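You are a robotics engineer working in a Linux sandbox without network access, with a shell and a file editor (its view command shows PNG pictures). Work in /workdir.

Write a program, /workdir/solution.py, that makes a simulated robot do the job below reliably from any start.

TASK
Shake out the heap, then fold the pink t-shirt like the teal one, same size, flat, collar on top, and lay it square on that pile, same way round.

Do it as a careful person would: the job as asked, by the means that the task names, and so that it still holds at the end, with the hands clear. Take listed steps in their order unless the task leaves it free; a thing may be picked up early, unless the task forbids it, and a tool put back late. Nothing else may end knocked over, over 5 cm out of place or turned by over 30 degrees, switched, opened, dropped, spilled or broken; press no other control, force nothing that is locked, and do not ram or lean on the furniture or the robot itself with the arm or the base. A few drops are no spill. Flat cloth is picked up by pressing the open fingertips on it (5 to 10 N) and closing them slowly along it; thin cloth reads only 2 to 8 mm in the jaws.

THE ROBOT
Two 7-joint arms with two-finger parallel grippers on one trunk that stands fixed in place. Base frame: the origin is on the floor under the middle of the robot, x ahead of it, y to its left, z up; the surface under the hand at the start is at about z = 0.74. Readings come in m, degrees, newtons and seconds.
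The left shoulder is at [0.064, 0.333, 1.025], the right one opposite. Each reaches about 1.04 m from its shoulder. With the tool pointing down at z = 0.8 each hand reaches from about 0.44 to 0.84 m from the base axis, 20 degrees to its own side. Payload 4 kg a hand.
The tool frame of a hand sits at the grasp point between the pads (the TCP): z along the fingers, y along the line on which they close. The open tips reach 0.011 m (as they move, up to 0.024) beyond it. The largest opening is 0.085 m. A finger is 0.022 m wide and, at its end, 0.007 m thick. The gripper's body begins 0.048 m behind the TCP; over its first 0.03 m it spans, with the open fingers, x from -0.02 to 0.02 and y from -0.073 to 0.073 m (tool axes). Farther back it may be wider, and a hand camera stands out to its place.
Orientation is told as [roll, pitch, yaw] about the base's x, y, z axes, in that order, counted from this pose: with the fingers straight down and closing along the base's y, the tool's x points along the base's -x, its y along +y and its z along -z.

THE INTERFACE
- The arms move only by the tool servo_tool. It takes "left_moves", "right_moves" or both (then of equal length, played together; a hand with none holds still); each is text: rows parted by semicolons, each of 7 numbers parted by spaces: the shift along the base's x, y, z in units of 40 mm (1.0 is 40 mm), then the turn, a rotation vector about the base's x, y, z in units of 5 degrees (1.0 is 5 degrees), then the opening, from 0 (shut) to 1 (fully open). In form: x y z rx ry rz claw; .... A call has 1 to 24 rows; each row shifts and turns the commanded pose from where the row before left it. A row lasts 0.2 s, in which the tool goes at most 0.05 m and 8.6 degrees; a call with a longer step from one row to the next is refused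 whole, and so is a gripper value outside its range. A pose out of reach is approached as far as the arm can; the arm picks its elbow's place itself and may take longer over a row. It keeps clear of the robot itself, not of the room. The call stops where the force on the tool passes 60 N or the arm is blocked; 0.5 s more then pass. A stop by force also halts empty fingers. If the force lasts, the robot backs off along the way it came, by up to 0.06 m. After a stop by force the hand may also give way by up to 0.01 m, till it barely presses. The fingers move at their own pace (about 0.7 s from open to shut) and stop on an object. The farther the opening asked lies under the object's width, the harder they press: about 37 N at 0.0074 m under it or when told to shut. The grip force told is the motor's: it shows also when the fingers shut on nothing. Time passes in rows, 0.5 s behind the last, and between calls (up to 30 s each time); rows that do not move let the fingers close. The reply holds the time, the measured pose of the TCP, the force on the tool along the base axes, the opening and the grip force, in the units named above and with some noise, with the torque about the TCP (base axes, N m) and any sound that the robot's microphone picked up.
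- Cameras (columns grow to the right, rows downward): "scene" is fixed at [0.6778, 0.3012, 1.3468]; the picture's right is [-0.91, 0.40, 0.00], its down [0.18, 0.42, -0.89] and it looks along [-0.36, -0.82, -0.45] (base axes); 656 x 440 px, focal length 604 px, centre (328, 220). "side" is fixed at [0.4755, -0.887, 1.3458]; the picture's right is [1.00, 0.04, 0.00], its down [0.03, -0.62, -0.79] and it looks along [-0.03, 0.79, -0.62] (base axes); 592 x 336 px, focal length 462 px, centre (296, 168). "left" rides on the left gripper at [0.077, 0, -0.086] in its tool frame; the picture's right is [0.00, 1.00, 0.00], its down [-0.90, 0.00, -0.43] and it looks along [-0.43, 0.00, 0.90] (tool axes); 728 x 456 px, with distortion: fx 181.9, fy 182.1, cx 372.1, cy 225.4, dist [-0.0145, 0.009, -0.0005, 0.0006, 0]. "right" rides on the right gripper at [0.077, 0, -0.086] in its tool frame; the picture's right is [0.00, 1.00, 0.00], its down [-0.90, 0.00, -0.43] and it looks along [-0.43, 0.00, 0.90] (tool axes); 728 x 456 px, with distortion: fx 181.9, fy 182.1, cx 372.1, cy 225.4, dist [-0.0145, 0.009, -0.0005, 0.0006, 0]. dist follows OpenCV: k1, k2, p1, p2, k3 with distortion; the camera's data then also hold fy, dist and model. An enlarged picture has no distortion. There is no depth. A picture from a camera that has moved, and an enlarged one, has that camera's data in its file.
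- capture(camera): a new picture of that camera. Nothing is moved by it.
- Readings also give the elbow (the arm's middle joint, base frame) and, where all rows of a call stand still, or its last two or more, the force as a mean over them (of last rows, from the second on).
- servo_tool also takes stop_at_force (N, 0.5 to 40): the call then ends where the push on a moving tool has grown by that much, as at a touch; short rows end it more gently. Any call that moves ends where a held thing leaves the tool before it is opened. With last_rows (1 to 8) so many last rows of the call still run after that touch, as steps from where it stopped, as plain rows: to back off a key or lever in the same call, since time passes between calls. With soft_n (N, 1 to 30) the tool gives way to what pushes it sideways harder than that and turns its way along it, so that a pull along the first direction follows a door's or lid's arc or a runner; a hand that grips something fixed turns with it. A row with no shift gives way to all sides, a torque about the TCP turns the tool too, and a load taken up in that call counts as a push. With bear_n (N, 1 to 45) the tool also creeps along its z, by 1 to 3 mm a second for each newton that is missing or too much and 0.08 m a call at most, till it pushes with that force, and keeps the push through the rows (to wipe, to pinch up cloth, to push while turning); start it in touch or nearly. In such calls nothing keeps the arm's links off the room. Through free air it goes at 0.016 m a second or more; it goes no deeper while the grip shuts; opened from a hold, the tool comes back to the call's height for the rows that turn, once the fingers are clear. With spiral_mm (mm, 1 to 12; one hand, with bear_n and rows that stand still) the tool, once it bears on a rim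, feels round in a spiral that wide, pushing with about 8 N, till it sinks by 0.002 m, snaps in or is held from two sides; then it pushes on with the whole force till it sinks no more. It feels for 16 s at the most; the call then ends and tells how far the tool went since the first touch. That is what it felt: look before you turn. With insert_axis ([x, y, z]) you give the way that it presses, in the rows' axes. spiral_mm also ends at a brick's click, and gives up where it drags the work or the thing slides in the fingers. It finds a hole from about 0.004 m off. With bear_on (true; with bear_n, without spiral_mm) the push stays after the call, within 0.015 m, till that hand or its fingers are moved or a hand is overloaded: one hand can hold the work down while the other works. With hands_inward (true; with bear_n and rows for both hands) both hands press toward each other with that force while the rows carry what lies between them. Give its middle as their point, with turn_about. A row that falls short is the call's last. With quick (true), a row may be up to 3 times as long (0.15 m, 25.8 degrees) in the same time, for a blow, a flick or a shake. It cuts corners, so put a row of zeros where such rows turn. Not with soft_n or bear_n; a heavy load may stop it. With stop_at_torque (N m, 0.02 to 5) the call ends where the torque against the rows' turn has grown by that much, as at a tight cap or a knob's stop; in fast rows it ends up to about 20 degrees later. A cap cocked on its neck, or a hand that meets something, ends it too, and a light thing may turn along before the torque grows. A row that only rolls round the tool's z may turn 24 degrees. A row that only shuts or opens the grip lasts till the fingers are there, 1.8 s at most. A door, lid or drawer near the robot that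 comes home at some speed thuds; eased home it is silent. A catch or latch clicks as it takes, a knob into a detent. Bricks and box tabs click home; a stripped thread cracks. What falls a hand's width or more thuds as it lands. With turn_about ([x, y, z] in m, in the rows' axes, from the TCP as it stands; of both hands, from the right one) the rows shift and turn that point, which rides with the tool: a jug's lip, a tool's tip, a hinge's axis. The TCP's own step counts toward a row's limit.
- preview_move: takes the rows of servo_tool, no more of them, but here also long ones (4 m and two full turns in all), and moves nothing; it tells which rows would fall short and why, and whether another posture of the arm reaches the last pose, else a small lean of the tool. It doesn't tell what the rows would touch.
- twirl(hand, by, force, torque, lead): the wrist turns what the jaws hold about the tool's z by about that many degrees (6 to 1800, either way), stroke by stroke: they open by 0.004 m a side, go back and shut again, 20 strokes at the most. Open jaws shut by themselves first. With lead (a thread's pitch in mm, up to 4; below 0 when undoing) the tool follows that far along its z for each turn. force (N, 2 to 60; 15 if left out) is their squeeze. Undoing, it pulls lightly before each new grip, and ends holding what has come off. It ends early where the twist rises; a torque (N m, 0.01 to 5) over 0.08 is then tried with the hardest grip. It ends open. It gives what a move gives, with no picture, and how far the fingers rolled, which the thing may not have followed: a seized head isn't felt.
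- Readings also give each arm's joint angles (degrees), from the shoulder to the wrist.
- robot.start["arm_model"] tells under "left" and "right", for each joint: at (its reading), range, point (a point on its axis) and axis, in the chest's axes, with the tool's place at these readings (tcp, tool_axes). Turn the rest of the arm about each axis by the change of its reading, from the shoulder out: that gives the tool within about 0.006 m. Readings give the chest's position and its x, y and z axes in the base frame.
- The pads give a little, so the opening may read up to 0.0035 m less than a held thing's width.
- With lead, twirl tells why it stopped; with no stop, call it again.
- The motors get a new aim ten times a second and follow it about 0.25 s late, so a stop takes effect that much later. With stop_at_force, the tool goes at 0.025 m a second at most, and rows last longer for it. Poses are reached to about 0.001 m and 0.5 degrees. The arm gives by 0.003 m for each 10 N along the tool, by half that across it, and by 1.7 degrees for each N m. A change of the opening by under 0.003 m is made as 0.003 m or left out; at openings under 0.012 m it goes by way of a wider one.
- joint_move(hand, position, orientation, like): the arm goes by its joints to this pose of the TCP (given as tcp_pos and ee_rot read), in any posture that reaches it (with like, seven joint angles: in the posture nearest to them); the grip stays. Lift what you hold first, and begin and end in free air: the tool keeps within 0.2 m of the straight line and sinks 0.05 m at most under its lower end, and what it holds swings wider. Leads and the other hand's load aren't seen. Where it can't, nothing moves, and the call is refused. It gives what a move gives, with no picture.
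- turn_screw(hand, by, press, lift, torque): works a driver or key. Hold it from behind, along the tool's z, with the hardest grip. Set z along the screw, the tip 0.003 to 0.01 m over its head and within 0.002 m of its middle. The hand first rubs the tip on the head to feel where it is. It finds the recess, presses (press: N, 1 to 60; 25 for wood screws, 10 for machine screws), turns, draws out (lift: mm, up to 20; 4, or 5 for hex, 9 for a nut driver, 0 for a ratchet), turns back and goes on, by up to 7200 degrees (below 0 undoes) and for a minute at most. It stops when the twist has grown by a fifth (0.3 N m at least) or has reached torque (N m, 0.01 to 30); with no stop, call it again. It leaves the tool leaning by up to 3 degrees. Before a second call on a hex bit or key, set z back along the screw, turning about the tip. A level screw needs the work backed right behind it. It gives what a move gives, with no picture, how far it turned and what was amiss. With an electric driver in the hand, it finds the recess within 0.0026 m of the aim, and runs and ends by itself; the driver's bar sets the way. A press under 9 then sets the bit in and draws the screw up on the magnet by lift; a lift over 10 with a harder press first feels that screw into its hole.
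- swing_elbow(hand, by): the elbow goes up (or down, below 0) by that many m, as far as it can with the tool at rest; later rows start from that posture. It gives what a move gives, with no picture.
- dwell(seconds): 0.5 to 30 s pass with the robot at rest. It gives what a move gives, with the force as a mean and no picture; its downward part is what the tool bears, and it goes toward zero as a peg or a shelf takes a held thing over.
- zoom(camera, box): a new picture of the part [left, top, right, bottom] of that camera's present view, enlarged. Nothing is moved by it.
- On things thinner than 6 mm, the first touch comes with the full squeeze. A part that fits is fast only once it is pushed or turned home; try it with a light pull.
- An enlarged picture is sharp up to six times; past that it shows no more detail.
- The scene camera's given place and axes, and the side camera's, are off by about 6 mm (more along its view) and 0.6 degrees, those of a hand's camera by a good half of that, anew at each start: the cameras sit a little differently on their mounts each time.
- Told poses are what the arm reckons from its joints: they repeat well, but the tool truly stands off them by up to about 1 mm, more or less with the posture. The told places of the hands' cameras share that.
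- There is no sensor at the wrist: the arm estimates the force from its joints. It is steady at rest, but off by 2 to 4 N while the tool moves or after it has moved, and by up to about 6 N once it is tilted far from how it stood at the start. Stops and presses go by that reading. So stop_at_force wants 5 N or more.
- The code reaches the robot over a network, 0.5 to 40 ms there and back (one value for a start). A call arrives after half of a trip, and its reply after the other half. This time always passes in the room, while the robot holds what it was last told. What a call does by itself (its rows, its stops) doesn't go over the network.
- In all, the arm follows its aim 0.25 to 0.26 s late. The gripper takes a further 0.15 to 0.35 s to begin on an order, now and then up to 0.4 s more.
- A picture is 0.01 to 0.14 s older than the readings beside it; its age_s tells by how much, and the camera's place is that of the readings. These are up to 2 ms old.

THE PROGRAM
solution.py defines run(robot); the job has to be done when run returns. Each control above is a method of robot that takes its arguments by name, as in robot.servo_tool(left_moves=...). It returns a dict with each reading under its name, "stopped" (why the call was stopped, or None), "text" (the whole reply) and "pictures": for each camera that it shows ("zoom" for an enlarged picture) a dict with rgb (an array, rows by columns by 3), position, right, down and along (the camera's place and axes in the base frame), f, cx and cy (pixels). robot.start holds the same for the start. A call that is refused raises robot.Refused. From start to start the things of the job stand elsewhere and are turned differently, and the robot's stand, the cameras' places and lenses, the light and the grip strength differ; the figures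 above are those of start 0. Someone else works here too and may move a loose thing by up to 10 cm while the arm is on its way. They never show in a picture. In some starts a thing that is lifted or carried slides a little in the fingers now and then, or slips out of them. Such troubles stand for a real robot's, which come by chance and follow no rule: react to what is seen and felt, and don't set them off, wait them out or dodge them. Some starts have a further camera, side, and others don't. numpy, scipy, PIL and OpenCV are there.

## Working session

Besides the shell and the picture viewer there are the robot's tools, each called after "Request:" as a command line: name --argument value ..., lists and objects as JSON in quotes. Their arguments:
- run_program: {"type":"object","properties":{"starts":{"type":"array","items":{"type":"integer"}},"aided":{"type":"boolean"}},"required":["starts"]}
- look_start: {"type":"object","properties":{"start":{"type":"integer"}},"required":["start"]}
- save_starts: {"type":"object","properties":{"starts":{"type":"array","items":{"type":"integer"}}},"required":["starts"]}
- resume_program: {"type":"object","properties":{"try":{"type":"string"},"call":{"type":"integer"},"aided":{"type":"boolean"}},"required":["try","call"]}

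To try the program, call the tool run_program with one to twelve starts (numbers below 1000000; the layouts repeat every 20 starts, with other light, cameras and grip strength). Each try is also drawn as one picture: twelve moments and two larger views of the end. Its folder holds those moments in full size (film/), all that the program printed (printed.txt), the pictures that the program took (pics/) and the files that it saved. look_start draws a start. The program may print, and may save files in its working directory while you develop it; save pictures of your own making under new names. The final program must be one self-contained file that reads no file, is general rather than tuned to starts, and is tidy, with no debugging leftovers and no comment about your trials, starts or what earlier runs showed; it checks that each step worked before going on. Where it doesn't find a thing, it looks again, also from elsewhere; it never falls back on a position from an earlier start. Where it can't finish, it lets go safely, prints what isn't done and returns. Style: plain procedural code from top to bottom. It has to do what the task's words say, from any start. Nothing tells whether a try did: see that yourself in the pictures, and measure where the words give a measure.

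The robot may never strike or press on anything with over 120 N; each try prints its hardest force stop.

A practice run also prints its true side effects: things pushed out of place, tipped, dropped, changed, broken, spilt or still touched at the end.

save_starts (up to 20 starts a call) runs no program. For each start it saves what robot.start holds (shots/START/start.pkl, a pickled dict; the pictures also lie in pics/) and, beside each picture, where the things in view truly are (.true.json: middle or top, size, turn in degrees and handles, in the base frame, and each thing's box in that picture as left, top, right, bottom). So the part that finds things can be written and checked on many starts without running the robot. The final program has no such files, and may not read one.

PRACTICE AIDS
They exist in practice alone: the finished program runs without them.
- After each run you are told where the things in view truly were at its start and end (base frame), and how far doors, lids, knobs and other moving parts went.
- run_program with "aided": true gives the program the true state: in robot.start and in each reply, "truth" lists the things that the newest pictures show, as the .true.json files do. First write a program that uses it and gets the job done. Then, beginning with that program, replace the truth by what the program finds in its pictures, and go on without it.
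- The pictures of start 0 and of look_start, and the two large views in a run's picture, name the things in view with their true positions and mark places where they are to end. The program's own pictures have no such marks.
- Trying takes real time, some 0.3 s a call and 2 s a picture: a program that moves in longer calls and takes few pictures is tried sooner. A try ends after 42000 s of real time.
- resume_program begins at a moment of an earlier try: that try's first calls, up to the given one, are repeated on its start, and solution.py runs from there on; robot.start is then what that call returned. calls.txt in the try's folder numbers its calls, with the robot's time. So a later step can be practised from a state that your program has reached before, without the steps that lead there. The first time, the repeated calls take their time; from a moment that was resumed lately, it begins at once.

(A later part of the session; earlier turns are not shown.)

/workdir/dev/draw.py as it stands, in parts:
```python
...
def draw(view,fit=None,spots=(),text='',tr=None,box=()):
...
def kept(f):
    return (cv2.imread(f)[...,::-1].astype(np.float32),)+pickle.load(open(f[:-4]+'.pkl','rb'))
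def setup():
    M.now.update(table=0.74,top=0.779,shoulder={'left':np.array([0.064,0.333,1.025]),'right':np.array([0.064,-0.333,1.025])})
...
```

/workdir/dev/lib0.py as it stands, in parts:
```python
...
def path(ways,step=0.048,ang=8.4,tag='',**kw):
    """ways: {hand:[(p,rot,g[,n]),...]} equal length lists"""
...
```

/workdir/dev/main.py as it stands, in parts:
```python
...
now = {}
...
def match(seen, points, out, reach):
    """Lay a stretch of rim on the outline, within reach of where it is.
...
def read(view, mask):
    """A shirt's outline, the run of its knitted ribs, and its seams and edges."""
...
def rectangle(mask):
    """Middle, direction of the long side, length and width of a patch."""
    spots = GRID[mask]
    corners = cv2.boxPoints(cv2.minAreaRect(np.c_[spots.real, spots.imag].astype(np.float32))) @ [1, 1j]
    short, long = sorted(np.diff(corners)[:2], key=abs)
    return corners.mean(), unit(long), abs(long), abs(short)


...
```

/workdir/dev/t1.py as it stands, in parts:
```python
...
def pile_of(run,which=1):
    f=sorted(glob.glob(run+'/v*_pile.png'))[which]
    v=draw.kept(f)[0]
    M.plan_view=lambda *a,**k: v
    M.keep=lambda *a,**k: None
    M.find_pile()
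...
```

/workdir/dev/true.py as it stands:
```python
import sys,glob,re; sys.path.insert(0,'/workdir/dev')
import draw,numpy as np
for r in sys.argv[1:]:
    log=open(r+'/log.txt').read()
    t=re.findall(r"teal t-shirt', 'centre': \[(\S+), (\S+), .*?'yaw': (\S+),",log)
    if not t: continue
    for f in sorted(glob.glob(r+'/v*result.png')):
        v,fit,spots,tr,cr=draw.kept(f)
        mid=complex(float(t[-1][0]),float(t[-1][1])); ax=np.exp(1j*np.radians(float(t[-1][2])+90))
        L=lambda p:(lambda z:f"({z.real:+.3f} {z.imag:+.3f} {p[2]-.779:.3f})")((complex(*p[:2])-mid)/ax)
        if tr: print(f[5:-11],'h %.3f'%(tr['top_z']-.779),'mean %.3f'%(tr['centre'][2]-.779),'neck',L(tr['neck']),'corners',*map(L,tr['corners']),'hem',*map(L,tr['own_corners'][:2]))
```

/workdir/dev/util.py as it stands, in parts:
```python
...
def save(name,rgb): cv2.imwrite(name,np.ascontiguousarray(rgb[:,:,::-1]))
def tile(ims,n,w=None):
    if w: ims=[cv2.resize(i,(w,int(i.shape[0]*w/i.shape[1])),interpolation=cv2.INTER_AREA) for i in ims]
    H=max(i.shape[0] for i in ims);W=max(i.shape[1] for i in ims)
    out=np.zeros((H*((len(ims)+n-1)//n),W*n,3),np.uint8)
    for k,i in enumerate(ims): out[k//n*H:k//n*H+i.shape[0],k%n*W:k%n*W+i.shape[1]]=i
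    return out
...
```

```bash
cd /workdir; python3 dev/true.py runs/024_* 2>&1 | head -80; cat runs/024_start61/printed.txt; grep -h "result\|NOTE\|package\|  lay " runs/024_start61/log.txt | cut -c1-700
```

```text
024_start60/v16 h 0.046 mean 0.015 neck (+0.149 +0.002 0.002) corners (-0.223 +0.107 -0.003) (-0.176 -0.143 0.024) (+0.134 -0.132 0.006) (+0.128 +0.129 0.030) hem (+0.049 +0.031 0.006) (+0.099 -0.010 0.004)
024_start60/v17 h 0.046 mean 0.014 neck (+0.145 +0.008 0.002) corners (-0.222 +0.106 -0.012) (-0.177 -0.142 0.022) (+0.128 -0.134 0.008) (+0.112 +0.128 0.037) hem (+0.048 +0.033 0.009) (+0.096 -0.007 0.004)
024_start60/v18 h 0.042 mean 0.014 neck (+0.145 +0.004 0.002) corners (-0.224 +0.105 -0.008) (-0.182 -0.148 0.005) (+0.134 -0.129 0.009) (+0.112 +0.124 0.038) hem (+0.048 +0.033 0.009) (+0.096 -0.007 0.004)
024_start61/v17 h 0.038 mean 0.012 neck (+0.181 +0.010 0.010) corners (-0.170 -0.135 0.021) (+0.153 -0.143 0.013) (+0.179 +0.114 0.011) (-0.179 +0.121 0.010) hem (+0.105 +0.008 0.010) (+0.128 -0.112 0.002)
024_start61/v18 h 0.037 mean 0.012 neck (+0.183 +0.011 0.003) corners (-0.170 -0.135 0.021) (+0.154 -0.140 0.015) (+0.178 +0.113 0.015) (-0.178 +0.122 0.009) hem (+0.105 +0.009 0.010) (+0.128 -0.111 0.002)
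024_start61/v19 h 0.038 mean 0.012 neck (+0.181 +0.002 0.009) corners (-0.171 -0.136 0.019) (+0.152 -0.151 0.011) (+0.174 +0.111 0.009) (-0.178 +0.120 0.013) hem (+0.105 +0.008 0.010) (+0.126 -0.120 0.002)
024_start63/v13 h 0.050 mean 0.017 neck (+0.156 +0.004 0.004) corners (-0.167 -0.129 0.014) (+0.119 -0.138 0.008) (+0.154 +0.110 0.029) (-0.185 +0.121 0.016) hem (+0.054 -0.051 0.002) (+0.095 -0.040 0.008)
024_start63/v14 h 0.051 mean 0.016 neck (+0.153 +0.005 0.003) corners (-0.168 -0.126 0.015) (+0.117 -0.134 0.010) (+0.150 +0.109 0.033) (-0.189 +0.123 0.009) hem (+0.051 -0.049 0.002) (+0.092 -0.037 0.007)
024_start63/v15 h 0.049 mean 0.016 neck (+0.152 -0.000 0.004) corners (-0.175 -0.127 0.020) (+0.115 -0.138 0.004) (+0.141 +0.107 0.030) (-0.188 +0.120 0.018) hem (+0.052 -0.051 0.002) (+0.092 -0.039 0.009)
024_start64/v12 h 0.050 mean 0.015 neck (+0.161 +0.014 0.006) corners (-0.185 +0.110 0.009) (-0.164 -0.134 0.015) (+0.127 -0.169 -0.002) (+0.146 +0.113 0.009) hem (+0.119 +0.002 0.004) (+0.157 -0.104 0.015)
024_start64/v13 h 0.048 mean 0.015 neck (+0.162 +0.015 0.004) corners (-0.186 +0.110 0.006) (-0.163 -0.133 0.015) (+0.127 -0.169 -0.002) (+0.144 +0.113 0.012) hem (+0.119 +0.002 0.004) (+0.156 -0.101 0.016)
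024_start64/v14 h 0.048 mean 0.014 neck (+0.161 +0.007 0.004) corners (-0.186 +0.108 0.014) (-0.165 -0.135 0.012) (+0.126 -0.170 -0.006) (+0.143 +0.112 0.013) hem (+0.119 +0.001 0.004) (+0.155 -0.107 0.015)
024_start65/v15 h 0.036 mean 0.012 neck (+0.159 -0.003 0.002) corners (-0.180 +0.118 0.008) (-0.178 -0.137 0.012) (+0.134 -0.149 0.010) (+0.149 +0.127 0.013) hem (+0.112 +0.009 0.007) (+0.131 -0.111 0.002)
024_start65/v16 h 0.036 mean 0.012 neck (+0.159 -0.002 0.002) corners (-0.182 +0.117 0.019) (-0.178 -0.137 0.011) (+0.136 -0.144 0.019) (+0.144 +0.122 0.015) hem (+0.112 +0.009 0.007) (+0.130 -0.111 0.002)
024_start65/v17 h 0.037 mean 0.012 neck (+0.158 -0.010 0.002) corners (-0.181 +0.116 0.014) (-0.177 -0.146 0.006) (+0.131 -0.155 0.003) (+0.143 +0.117 0.021) hem (+0.111 +0.005 0.010) (+0.131 -0.116 0.002)
024_start66/v13 h 0.035 mean 0.012 neck (+0.156 +0.013 0.002) corners (-0.164 -0.144 0.019) (+0.124 -0.157 -0.004) (+0.149 +0.134 0.015) (-0.202 +0.119 0.010) hem (+0.090 +0.013 0.004) (+0.141 -0.102 0.002)
024_start66/v14 h 0.035 mean 0.011 neck (+0.155 +0.015 0.002) corners (-0.202 +0.119 0.009) (-0.164 -0.144 0.019) (+0.124 -0.156 -0.005) (+0.147 +0.132 0.022) hem (+0.090 +0.014 0.003) (+0.141 -0.102 0.002)
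024_start66/v15 h 0.037 mean 0.011 neck (+0.155 +0.005 0.002) corners (-0.202 +0.116 0.013) (-0.170 -0.152 0.020) (+0.144 -0.140 0.012) (+0.143 +0.127 0.011) hem (+0.090 +0.013 0.003) (+0.142 -0.102 0.002)
024_start67/v14 h 0.062 mean 0.015 neck (-0.109 +0.098 0.003) corners (-0.213 -0.072 -0.037) (+0.104 -0.151 0.008) (+0.130 +0.124 0.012) (-0.162 +0.185 0.011) hem (+0.100 +0.004 0.014) (+0.134 -0.074 0.008)
024_start67/v15 h 0.061 mean 0.014 neck (-0.109 +0.098 0.002) corners (-0.214 -0.071 -0.037) (+0.104 -0.149 0.008) (+0.128 +0.125 0.013) (-0.168 +0.189 -0.001) hem (+0.098 +0.006 0.015) (+0.132 -0.071 0.008)
024_start67/v16 h 0.060 mean 0.014 neck (-0.109 +0.098 0.002) corners (-0.214 -0.071 -0.037) (+0.104 -0.151 0.005) (+0.128 +0.125 0.013) (-0.169 +0.188 0.001) hem (+0.098 +0.006 0.015) (+0.132 -0.075 0.008)
024_start68/v15 h 0.049 mean 0.017 neck (+0.165 +0.008 0.002) corners (-0.186 +0.088 0.014) (-0.164 -0.139 0.012) (+0.138 -0.137 0.011) (+0.167 +0.108 0.032) hem (+0.110 -0.012 0.005) (+0.129 -0.056 0.004)
024_start68/v16 h 0.048 mean 0.016 neck (+0.161 +0.014 0.002) corners (-0.188 +0.090 0.006) (-0.164 -0.139 0.012) (+0.138 -0.131 0.013) (+0.154 +0.114 0.031) hem (+0.109 -0.009 0.005) (+0.127 -0.053 0.004)
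024_start68/v17 h 0.048 mean 0.016 neck (+0.163 +0.011 0.002) corners (-0.188 +0.088 0.011) (-0.164 -0.140 0.011) (+0.138 -0.134 0.010) (+0.155 +0.110 0.030) hem (+0.109 -0.009 0.005) (+0.127 -0.054 0.003)
024_start69/v13 h 0.042 mean 0.014 neck (+0.191 -0.009 -0.010) corners (-0.157 -0.121 0.017) (+0.152 -0.160 0.011) (+0.199 +0.130 0.000) (-0.150 +0.128 0.015) hem (+0.042 -0.055 0.002) (+0.128 -0.123 0.004)
024_start69/v14 h 0.039 mean 0.013 neck (+0.191 -0.008 -0.010) corners (-0.155 -0.125 0.023) (+0.152 -0.153 0.020) (+0.196 +0.128 0.014) (-0.156 +0.127 0.010) hem (+0.041 -0.054 0.002) (+0.127 -0.123 0.004)
024_start69/v15 h 0.039 mean 0.013 neck (+0.192 -0.013 -0.011) corners (-0.160 -0.130 0.014) (+0.149 -0.165 -0.004) (+0.195 +0.118 0.019) (-0.157 +0.120 0.024) hem (+0.041 -0.054 0.002) (+0.128 -0.124 0.004)
024_start70/v13 h 0.040 mean 0.012 neck (+0.167 +0.016 0.002) corners (-0.179 +0.126 0.011) (-0.164 -0.130 0.025) (+0.146 -0.130 0.013) (+0.147 +0.143 0.027) hem (+0.098 +0.010 0.005) (+0.139 -0.096 0.002)
024_start70/v14 h 0.040 mean 0.012 neck (+0.166 +0.017 0.002) corners (-0.180 +0.125 0.010) (-0.164 -0.130 0.024) (+0.129 -0.145 0.002) (+0.139 +0.141 0.024) hem (+0.098 +0.010 0.005) (+0.139 -0.095 0.002)
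024_start70/v15 h 0.039 mean 0.012 neck (+0.166 +0.012 0.002) corners (-0.180 +0.125 0.013) (-0.173 -0.127 0.026) (+0.145 -0.133 0.010) (+0.139 +0.134 0.029) hem (+0.098 +0.010 0.005) (+0.139 -0.096 0.002)
024_start71/v12 h 0.039 mean 0.013 neck (+0.162 +0.006 0.002) corners (-0.188 +0.120 0.016) (-0.170 -0.137 0.019) (+0.154 -0.142 0.024) (+0.146 +0.122 0.004) hem (-0.001 +0.015 0.006) (+0.123 -0.061 0.002)
024_start71/v13 h 0.040 mean 0.012 neck (+0.161 +0.009 0.002) corners (-0.191 +0.119 0.012) (-0.171 -0.136 0.018) (+0.151 -0.130 0.015) (+0.142 +0.122 0.012) hem (-0.002 +0.015 0.006) (+0.121 -0.060 0.002)
024_start71/v14 h 0.039 mean 0.012 neck (+0.161 -0.004 0.002) corners (-0.189 +0.114 0.007) (-0.165 -0.156 0.015) (+0.152 -0.158 0.013) (+0.142 +0.117 0.015) hem (-0.002 +0.015 0.006) (+0.121 -0.070 0.002)
Looking again, because the collar does not lie in the middle
On the pile: it is not square on the pile; it is too long or short; a part sticks out or is missing; it is creased
ne 1259, in run
    late(11500); smooth_corner(); inspect(); late(11500); smooth_side(); inspect(); late(0)  #D
                                                                                    ~~~~^^^
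  File "solution.py", line 51, in late
    if time.time() - now["t0"] > limit: raise TimeoutError("late")  #D
                                        ^^^^^^^^^^^^^^^^^^^^^^^^^^
TimeoutError: late

Not done: it is not square on the pile; it is too long or short; a part sticks out or is missing; it is creased
  NOTE short 0.08
  package: length 0.351 short 0.08 spot -0.117 hem off 0.015
  lay 0.244 -0.02 0.146
  kept 17_result area 0.104 {'name': 'pink t-shirt', 'centre': [0.486, -0.033, 0.791], 'corners': [[0.31, -0.139, 0.8], [0.629, -0.192, 0.792], [0.69, 0.059, 0.79], [0.337, 0.116, 0.789]], 'top_z': 0.817, 'own_corners': [[0.602, -0.036, 0.789], [0.608, -0.158, 0.781], [0.576, 0.002, 0.799], [0.529, -0.106, 0.78]], 'lies_open': 0.3, 'neck': [0.678, -0.044, 0.789]}
   pic 320_scene.png result {'own_corners': [[0.602, -0.036, 0.789], [0.608, -0.158, 0.781], [0.576, 0.002, 0.799], [0.529, -0.106, 0.78]], 'lies_open': 0.3, 'neck': [0.678, -0.044, 0.789]}
   pic 321_right.png result {'own_corners': [[0.602, -0.036, 0.789], [0.608, -0.158, 0.781], [0.576, 0.002, 0.799], [0.529, -0.106, 0.78]], 'lies_open': 0.3, 'neck': [0.678, -0.044, 0.789]}
   pic 322_left.png result {'own_corners': [[0.602, -0.036, 0.789], [0.608, -0.158, 0.781], [0.576, 0.002, 0.799], [0.529, -0.106, 0.78]], 'lies_open': 0.3, 'neck': [0.678, -0.044, 0.789]}
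  result [0.02  0.002 0.019 0.001] out 0.026 -0.009 turn 0.127 collar 0.593 0.008 1.0 creased 0.014 ['it is not square on the pile', 'it is too long or short', 'a part sticks out or is missing', 'it is creased'] {'name': 'folded teal t-shirt', 'centre': [0.497, -0.029, 0.769], 'size': [0.286, 0.372, 0.02], 'yaw': -98.0, 'tilt': 0, 'foot_top_z': [0.76, 0.779]}
  kept 18_result area 0.104 {'name': 'pink t-shirt', 'centre': [0.485, -0.032, 0.791], 'corners': [[0.31, -0.139, 0.8], [0.63, -0.189, 0.794], [0.689, 0.058, 0.794], [0.338, 0.117, 0.788]], 'top_z': 0.816, 'own_corners': [[0.602, -0.035, 0.789], [0.608, -0.157, 0.781], [0.575, 0.002, 0.799], [0.529, -0.106, 0.78]], 'lies_open': 0.3, 'neck': [0.68, -0.044, 0.782]}
   pic 334_scene.png result {'own_corners': [[0.602, -0.035, 0.789], [0.608, -0.157, 0.781], [0.575, 0.002, 0.799], [0.529, -0.106, 0.78]], 'lies_open': 0.3, 'neck': [0.68, -0.044, 0.782]}
   pic 335_right.png result {'own_corners': [[0.602, -0.035, 0.789], [0.608, -0.157, 0.781], [0.575, 0.002, 0.799], [0.529, -0.106, 0.78]], 'lies_open': 0.3, 'neck': [0.68, -0.044, 0.782]}
   pic 336_left.png result {'own_corners': [[0.602, -0.035, 0.789], [0.608, -0.157, 0.781], [0.575, 0.002, 0.799], [0.529, -0.106, 0.78]], 'lies_open': 0.3, 'neck': [0.68, -0.044, 0.782]}
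  result [ 0.017  0.003  0.019 -0.001] out 0.028 -0.013 turn 1.401 collar 0.57 -0.001 1.0 creased 0.007 ['a part sticks out or is missing'] {'name': 'folded teal t-shirt', 'centre': [0.497, -0.029, 0.769], 'size': [0.286, 0.372, 0.02], 'yaw': -98.0, 'tilt': 0, 'foot_top_z': [0.76, 0.779]}
  kept 19_result area 0.103 {'name': 'pink t-shirt', 'centre': [0.484, -0.036, 0.791], 'corners': [[0.309, -0.14, 0.798], [0.626, -0.2, 0.79], [0.685, 0.057, 0.788], [0.337, 0.115, 0.792]], 'top_z': 0.817, 'own_corners': [[0.602, -0.036, 0.789], [0.605, -0.165, 0.781], [0.576, -0.003, 0.799], [0.529, -0.106, 0.78]], 'lies_open': 0.3, 'neck': [0.677, -0.052, 0.788]}
   pic 350_scene.png result {'own_corners': [[0.602, -0.036, 0.789], [0.605, -0.165, 0.781], [0.576, -0.003, 0.799], [0.529, -0.106, 0.78]], 'lies_open': 0.3, 'neck': [0.677, -0.052, 0.788]}
   pic 351_right.png result {'own_corners': [[0.602, -0.036, 0.789], [0.605, -0.165, 0.781], [0.576, -0.003, 0.799], [0.529, -0.106, 0.78]], 'lies_open': 0.3, 'neck': [0.677, -0.052, 0.788]}
   pic 352_left.png result {'own_corners': [[0.602, -0.036, 0.789], [0.605, -0.165, 0.781], [0.576, -0.003, 0.799], [0.529, -0.106, 0.78]], 'lies_open': 0.3, 'neck': [0.677, -0.052, 0.788]}
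  result [ 0.016  0.003  0.019 -0.005] out 0.027 -0.011 turn 0.382 collar 0.593 -0.001 1.0 creased 0.01 ['a part sticks out or is missing'] {'name': 'folded teal t-shirt', 'centre': [0.497, -0.029, 0.769], 'size': [0.286, 0.372, 0.02], 'yaw': -98.0, 'tilt': 0, 'foot_top_z': [0.76, 0.779]}
```

```bash
cd /workdir; python3 - <<'E'
import sys,glob,re; sys.path.insert(0,'/workdir/dev')
E
cat > dev/res1.py <<'E'
import sys,glob,re; sys.path.insert(0,'/workdir/dev')
import draw,util,cv2,numpy as np,pickle
import main as M
ims=[]; W=int(sys.argv[2]); S=W/0.44; which=int(sys.argv[3])
for r in sys.argv[4:]:
    log=open(r+'/log.txt').read()
    t=re.findall(r"teal t-shirt', 'centre': \[(\S+), (\S+), .*?'yaw': (\S+),",log)
    fs=sorted(glob.glob(r+'/v*result.png'))
    if not fs or not t: continue
    f=fs[which]
    v,fit,spots,tr,cr=draw.kept(f)
    mid=complex(float(t[-1][0]),float(t[-1][1])); ax=np.exp(1j*np.radians(float(t[-1][2])+90))
    H=int(0.50*S); u,w=np.meshgrid(np.arange(W),np.arange(H)); z=mid+ax*((H/2-w)/S+1j*(W/2-u)/S)
    im=cv2.remap(v.astype(np.uint8),((z.imag-M.Y0)/M.RES).astype(np.float32),((z.real-M.X0)/M.RES).astype(np.float32),cv2.INTER_CUBIC)
    im=np.clip(im*(190/np.percentile(im,90)),0,255).astype(np.uint8)
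    for g,c in((0,(255,255,0)),(0.025,(255,0,0))):
        cv2.rectangle(im,(int(W/2-(.143+g)*S),int(H/2-(.186+g)*S)),(int(W/2+(.143+g)*S),int(H/2+(.186+g)*S)),c,1)
    cv2.putText(im,r.split('/')[-1]+' '+f.split('/v')[-1][:2],(3,H-6),0,0.5,(0,0,255),1); ims.append(im)
util.save('/workdir/view/a.png',util.tile(ims,int(sys.argv[1])))
E
python3 dev/res1.py 4 400 0 runs/024_*
```

```text
(no output)
```

View /workdir/view/a.png

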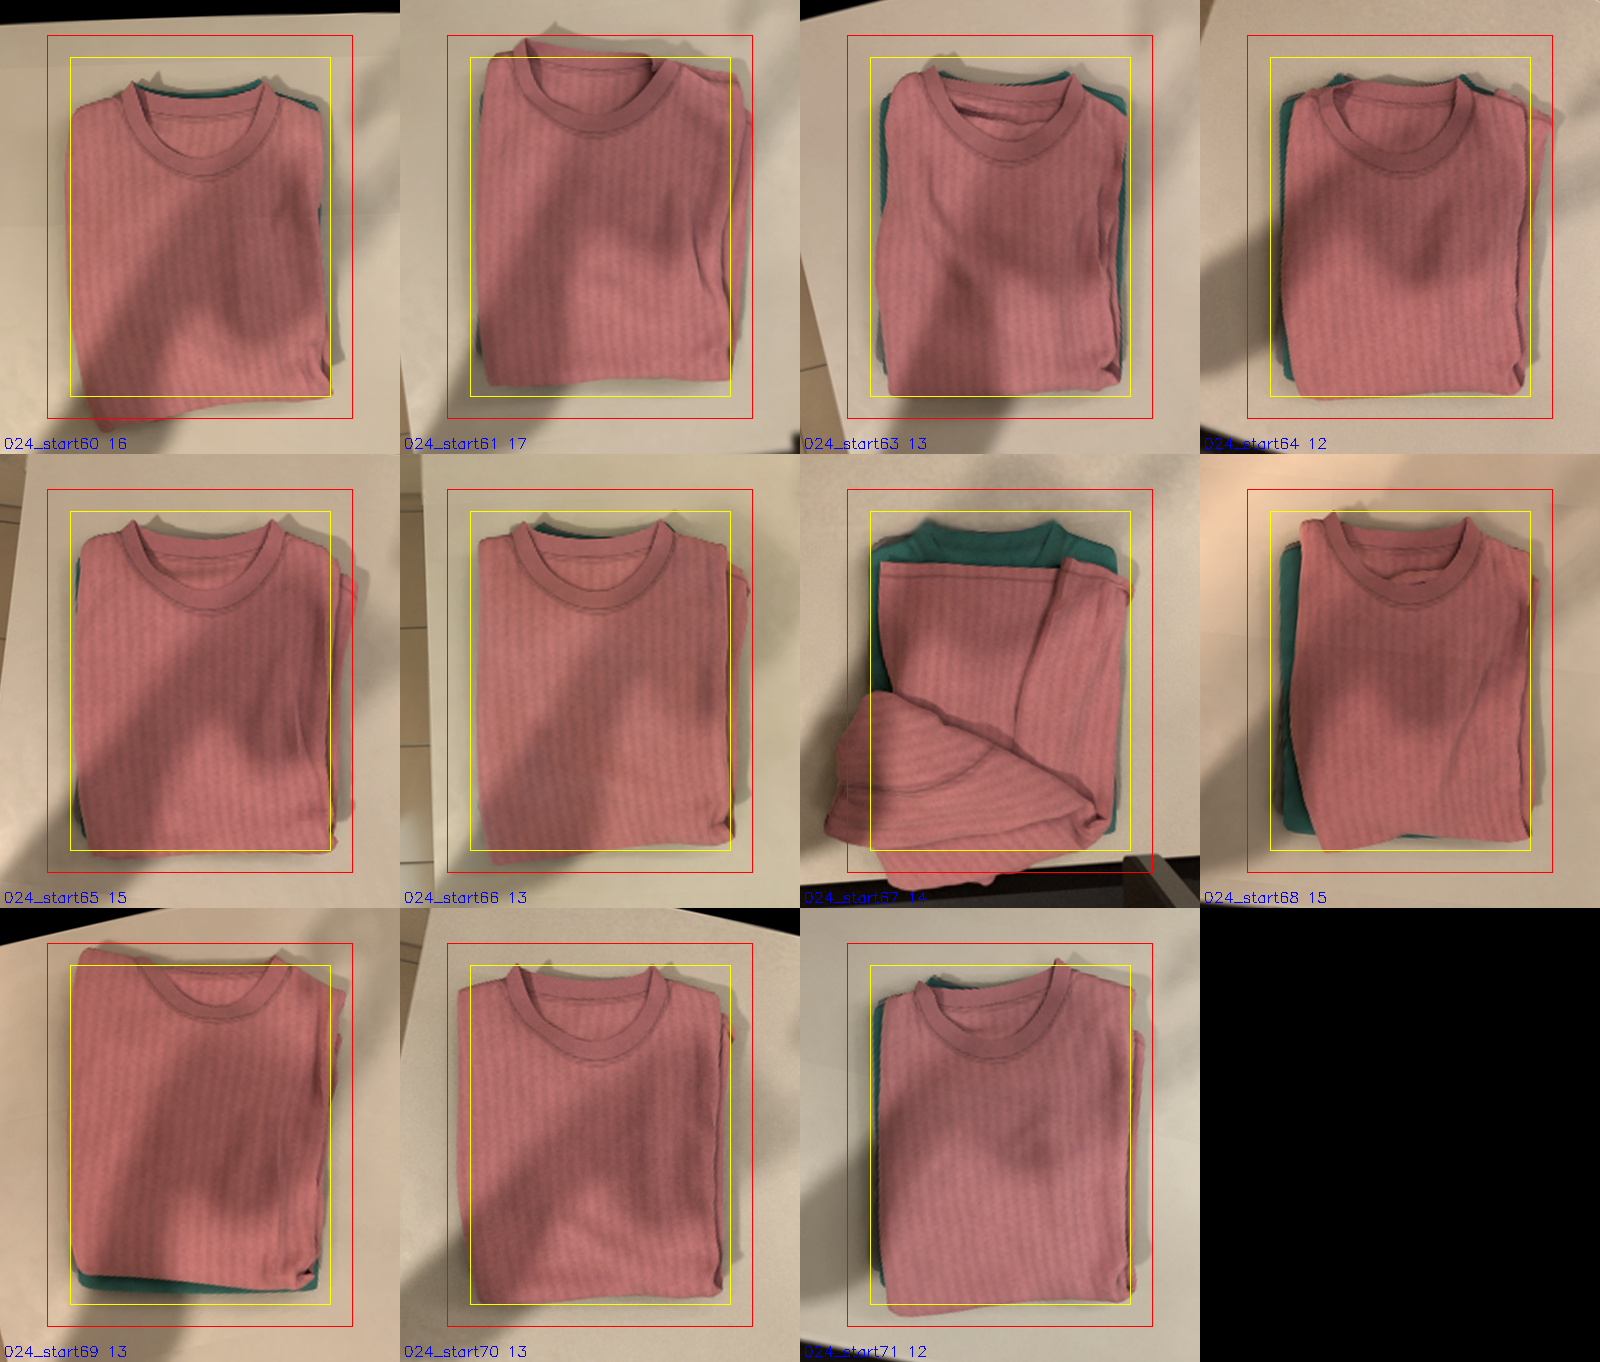

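```bash
cd /workdir; cat dev/sheet.py; cat dev/replay.py | head -60; head -c 1500 runs/024_start61/calls.txt; echo; grep -h "package\|  lay \|  collar" runs/024_*/log.txt | cut -c1-150; python3 dev/sheet.py 4 420 lift runs/024_*
```

```text
import sys,glob; sys.path.insert(0,'/workdir/dev')
import draw,util,cv2,numpy as np
# usage: sheet.py N W tags(comma) box runs...
n,w,tags=int(sys.argv[1]),int(sys.argv[2]),sys.argv[3].split(',')
ims=[]
for r in sys.argv[4:]:
    for f in sorted(glob.glob(r+'/v*.png')):
        tag=f.split('/v')[-1][:-4]
        if tags!=['all'] and not any(tag[3:]==s for s in tags) or tag[3:]=='pile': continue
        v,fit,spots,tr,cr=draw.kept(f)
        box=(0.2,0.86,-0.42,0.34) if 'result' in tag else (0.2,0.86,-0.86,-0.1) if tag[3:] in('hover','lift') else (0.12,0.86,-1.15,-0.1)
        im=draw.draw(v,fit,spots,'',tr,box); im=cv2.resize(im,(w,int(im.shape[0]*w/im.shape[1])),interpolation=cv2.INTER_AREA)
        cv2.putText(im,r.split('start')[-1]+' '+tag+(f" {fit['score']:.2f}" if fit else ''),(3,im.shape[0]-6),0,0.5,(255,255,0),1); ims.append(im)
util.save('/workdir/view/a.png',util.tile(ims,n))
import sys,pickle,numpy as np; sys.path.insert(0,'/workdir/dev')
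import mock,kin
from scipy.spatial.transform import Rotation as Rot
def replay(d,like,verbose=False):
    r=mock.Mock.__new__(mock.Mock); r.st=kin.ST; r.p={h:np.array(kin.ST[h+'_tcp_pos']) for h in('left','right')}; r.R={h:Rot.identity() for h in r.p}; r.q={h:np.array(kin.ST[h+'_joint angles']) for h in r.p}; r.t=0
    r.rep=lambda:None; W=[]; r.warn=lambda m:W.append(m); gap=(9,); q2=99; T=0; low=9
    for n,(name,kw,end) in enumerate(pickle.load(open(d+'/calls.pkl','rb'))):
        if name=='joint_move': r.joint_move(**{**kw,'like':like.get(kw['hand'],kw['like'])}); continue
        if 'stop_at_force' in kw:
            for h in r.p: r.p[h],r.R[h]=end[h]; r.solve(h)
            continue
        Ms={h:np.array([[float(v) for v in x.split()] for x in kw[h+'_moves'].split(';')]) for h in r.p if h+'_moves' in kw}; g=(9,)
        for i in range(len(next(iter(Ms.values())))):
            dq=0
            for h,m in Ms.items(): r.p[h]=r.p[h]+m[i,:3]*.04; r.R[h]=Rot.from_rotvec(m[i,3:6]*5,degrees=True)*r.R[h]; dq=max(dq,r.solve(h))
            T+=max(.2,dq/60); q2=min(q2,r.q['right'][1]); L={h:r.links(h) for h in r.p}
            g=min(g,min((round(mock.segdist(a[0],a[1],b[0],b[1])-a[2]-b[2],3),ia,ib,n) for ia,a in enumerate(L['left']) for ib,b in enumerate(L['right'])))
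        gap=min(gap,g)
        if verbose and (g[0]<0.04 or r.q['right'][1]<8): print(n,g,r.p['left'].round(2),r.p['right'].round(2),r.q['left'].round(),r.q['right'].round())
    print(d[-13:],'gap',gap,'minq2',round(q2),'T',round(T),[w for w in W if w[:2]=='IK'][:2])
1 10.2 s joint_move
2 19.6 s joint_move
3 19.6 s capture
4 19.8 s zoom
5 20.0 s capture
6 21.9 s servo_tool
7 23.8 s servo_tool
8 26.7 s servo_tool
9 28.0 s servo_tool
10 29.0 s servo_tool
11 31.2 s servo_tool
12 33.2 s servo_tool
13 36.9 s servo_tool
14 38.0 s servo_tool
15 39.1 s servo_tool
16 41.8 s joint_move
17 43.5 s servo_tool
18 46.0 s joint_move
19 47.8 s servo_tool
20 47.8 s capture
21 47.9 s zoom
22 48.2 s capture
23 48.4 s capture
24 48.7 s capture
25 48.9 s capture
26 49.0 s zoom
27 49.2 s capture
28 52.6 s servo_tool
29 54.8 s servo_tool
30 57.0 s servo_tool
31 58.5 s servo_tool
32 60.9 s servo_tool
33 65.2 s servo_tool
34 65.2 s capture
35 68.7 s servo_tool
36 68.7 s capture
37 71.4 s servo_tool
38 73.0 s servo_tool
39 74.3 s servo_tool
40 77.2 s servo_tool
41 77.9 s servo_tool
42 78.6 s servo_tool
43 81.5 s servo_tool
44 84.6 s servo_tool
45 87.7 s joint_move
46 90.3 s servo_tool
47 95.0 s joint_move
48 96.9 s servo_tool
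49 96.9 s capture
50 97.2 s capture
51 97.4 s zoom
52 97.5 s zoom
53 97.7 s zoom
54 97.8 s zoom
55 102.8 s servo_tool
56 104.6 s servo_tool
57 106.2 s servo_tool
58 107.7 s servo_tool
59 110.1 s servo_tool
60 115.0 s servo_tool
61 115.0 s capture
62 118.1 s servo_tool
63 118.1 s capture
64 120.7 s servo_tool
65 122.3 s servo_tool
66 123.5 s servo_tool
67 124.6 s dwell
68 126.6 s servo_tool
69 127.6 s dwell
70 128.3 s servo_tool
71 131.2 s servo_tool
72 134.5 s servo_tool
73 138.4 s joint_move
74 139.7 s servo_tool
75 144.1 s joint_move
76 145.
  collar 0.891 (0.004-0.092j) 4.297 true 0.09
  collar 0.756 (0.019-0.113j) 4.44 true 0.112
  collar 0.772 (0.016-0.136j) -2.149 true 0.136
  package: length 0.342 short 0.066 spot -0.074 hem off 0.02
  lay 0.249 -0.014 0.136
  collar 0.576 (0.023-0.17j) -5.013 true 0.173
  collar 0.669 (0.024-0.131j) 7.448 true 0.131
  collar 0.685 (0.02-0.146j) 6.446 true 0.149
  package: length 0.351 short 0.08 spot -0.117 hem off 0.015
  lay 0.244 -0.02 0.146
  collar 0.769 (0.013-0.101j) 5.73 true 0.107
  collar 0.774 (0.022-0.131j) 2.005 true 0.135
  package: length 0.35 short 0.059 spot -0.075 hem off 0.026
  lay 0.264 -0.01 0.131
  collar 0.888 (0.029-0.125j) 3.295 true 0.131
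  collar 0.815 (0.021-0.14j) -0.573 true 0.146
  package: length 0.342 short 0.057 spot -0.084 hem off 0.014
  lay 0.258 -0.009 0.14
  collar 0.76 (0.02-0.133j) 3.438 true 0.135
  collar 0.746 (0.025-0.134j) 1.432 true 0.139
  package: length 0.349 short 0.079 spot -0.085 hem off 0.0
  lay 0.243 -0.02 0.134
  collar 0.734 (0.019-0.13j) 2.722 true 0.131
  collar 0.764 (0.021-0.14j) -0.43 true 0.142
  package: length 0.35 short 0.066 spot -0.097 hem off 0.011
  lay 0.257 -0.013 0.14
  collar 0.774 (0.017-0.117j) 2.292 true 0.131
  collar 0.722 (0.016-0.147j) -1.576 true 0.155
  package: length 0.341 short 0.071 spot -0.104 hem off 0.025
  lay 0.243 -0.016 0.147
  collar 0.781 (0.019-0.116j) 2.722 true 0.12
  collar 0.788 (0.022-0.134j) 2.292 true 0.137
  package: length 0.356 short 0.061 spot -0.091 hem off 0.014
  lay 0.268 -0.011 0.134
  collar 0.743 (0.022-0.139j) 2.005 true 0.137
  collar 0.714 (0.024-0.15j) 0.43 true 0.146
  package: length 0.356 short 0.074 spot -0.119 hem off 0.011
  lay 0.255 -0.017 0.15
  collar 0.793 (0.022-0.132j) 2.578 true 0.139
  collar 0.82 (0.025-0.136j) 1.432 true 0.144
  package: length 0.357 short 0.069 spot -0.075 hem off 0.003
  lay 0.261 -0.015 0.136
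  collar 0.712 (0.013-0.132j) 1.289 true 0.125
  collar 0.702 (0.014-0.144j) -4.297 true 0.14
  package: length 0.354 short 0.08 spot -0.084 hem off 0.011
  lay 0.247 -0.021 0.144
```

View /workdir/view/a.png

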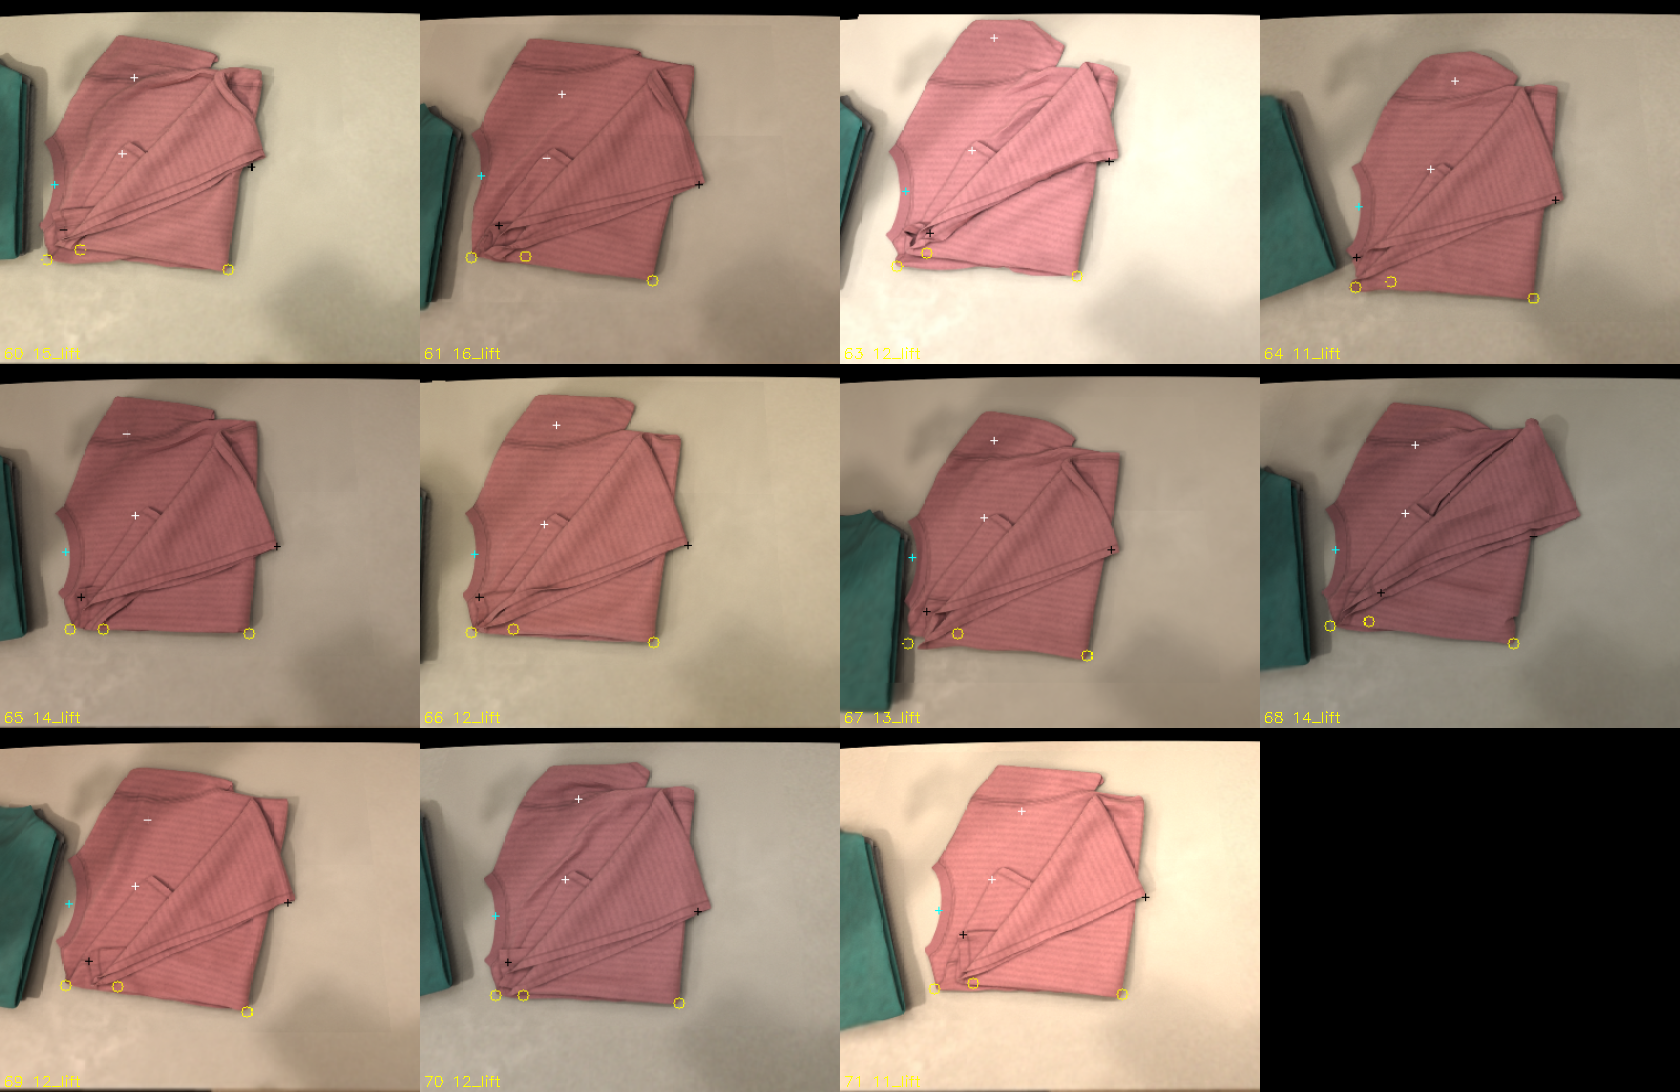

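```bash
cd /workdir; cat dev/draw.py | head -50; cat > dev/j2.py <<'E'
import sys,glob,re,pickle; sys.path.insert(0,'/workdir/dev')
import numpy as np, cv2, draw, t1
import main as M
M.log=lambda *a:None
draw.setup()
out=[]
for r in sys.argv[1:]:
    fs=sorted(glob.glob(r+'/v*result.png'))
    if not fs: continue
    log=open(r+'/log.txt').read()
    t1.pile_of(r); pile=M.now['pile']
    # follow pile shifts as logged
    ev=[]
    for l in log.split('\n'):
        if l.startswith('  follow pile'):
            m=re.match(r"  follow pile (\S+) (\S+) (\S+)",l); ev.append(('f',float(m[1]),complex(m[2]),float(m[3])))
        if l.startswith('  kept') and 'result' in l: ev.append(('r',l.split()[1]))
    t=re.findall(r"teal t-shirt', 'centre': \[(\S+), (\S+), .*?'yaw': (\S+),",log)
    for f in fs:
        v,fit,spots,tr,cr=draw.kept(f)
        out.append((f,v.astype(np.uint8),dict(pile),tr,t[-1] if t else None))
pickle.dump(out,open('/tmp/results.pkl','wb')); print(len(out))
E
python3 dev/j2.py runs/022_* runs/023_* runs/024_*; for k in 60 62 64; do awk '/^\[/{for(i=1;i<=NF;i++) if($i=="real"){r=$(i+1); s=$(i+4); gsub(/[(+)]/,"",s); R+=r; S+=s; T+=r; if(R>1500){printf "%d:%.1f ",T,R/S; R=0;S=0}}} END{print ""}' runs/024_start$k/log.txt; done
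```

```text
import sys,pickle,glob; sys.path.insert(0,'/workdir/dev')
import util,numpy as np,cv2
import main as M
def px(p): return (int(round((p.imag-M.Y0)/M.RES)),int(round((p.real-M.X0)/M.RES)))
def show(a,x0=0.12,x1=0.86,y0=-1.15,y1=-0.1):
    return np.ascontiguousarray(a[int((x0-M.X0)/M.RES):int((x1-M.X0)/M.RES),int((y0-M.Y0)/M.RES):int((y1-M.Y0)/M.RES)][::-1,::-1])
def draw(view,fit=None,spots=(),text='',tr=None,box=()):
    im=np.clip(view,0,255).astype(np.uint8).copy()
    if fit:
        q=M.both_sides(M.dots(M.OUTLINE,0.012)[0]); z=M.on_table(fit,q)[0]; over=M.beside(fit['origin']+fit['axis']*q,fit['fold'])<0
        for p,o in zip(z,over): cv2.circle(im,px(p),1,(0,160,0) if o else (0,0,255),-1)
    for p in spots: cv2.circle(im,px(p),5,(255,255,0),1)
    if tr and 'own_corners' in tr:
        for p,c in zip(tr['own_corners']+[tr['neck']],[(0,0,0),(0,0,0),(255,255,255),(255,255,255),(0,255,255)]): cv2.drawMarker(im,px(complex(*p[:2])),c,cv2.MARKER_CROSS,7)
    im=show(im,*box)
    for i,s in enumerate(text.split('\n')): cv2.putText(im,s,(3,14+16*i),0,0.48,(0,0,0),1)
    return im
def kept(f):
    return (cv2.imread(f)[...,::-1].astype(np.float32),)+pickle.load(open(f[:-4]+'.pkl','rb'))
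def setup():
    M.now.update(table=0.74,top=0.779,shoulder={'left':np.array([0.064,0.333,1.025]),'right':np.array([0.064,-0.333,1.025])})
def sheet(runs,n=5,w=None,skip=('pile',),only=None):
    ims=[]
    for r in runs:
        for f in sorted(glob.glob(r+'/v*.png')):
            tag=f.split('/v')[-1][:-4]
            if any(s in tag for s in skip) or (only and not any(s in tag for s in only)): continue
            v,fit,spots,tr,cr=kept(f)
            ims.append(draw(v,fit,spots,r.split('start')[-1]+' '+tag+(f" {fit['score']:.2f}" if fit else '')+(f" open {tr.get('lies_open')}" if tr else ''),tr,(0.12,0.86,-0.75,0.3) if 'result' in tag else ()))
    util.save('/workdir/view/a.png',util.tile(ims,n,w))
if __name__=='__main__': sheet(sys.argv[2:],int(sys.argv[1]),380)
59
1612:19.2 3134:20.5 4659:20.9 6229:19.2 7912:29.2 
1526:19.3 3125:21.9 4677:31.2 6235:23.4 7810:32.3 
1611:20.0 3125:21.1 4673:22.8 6235:42.3 
```

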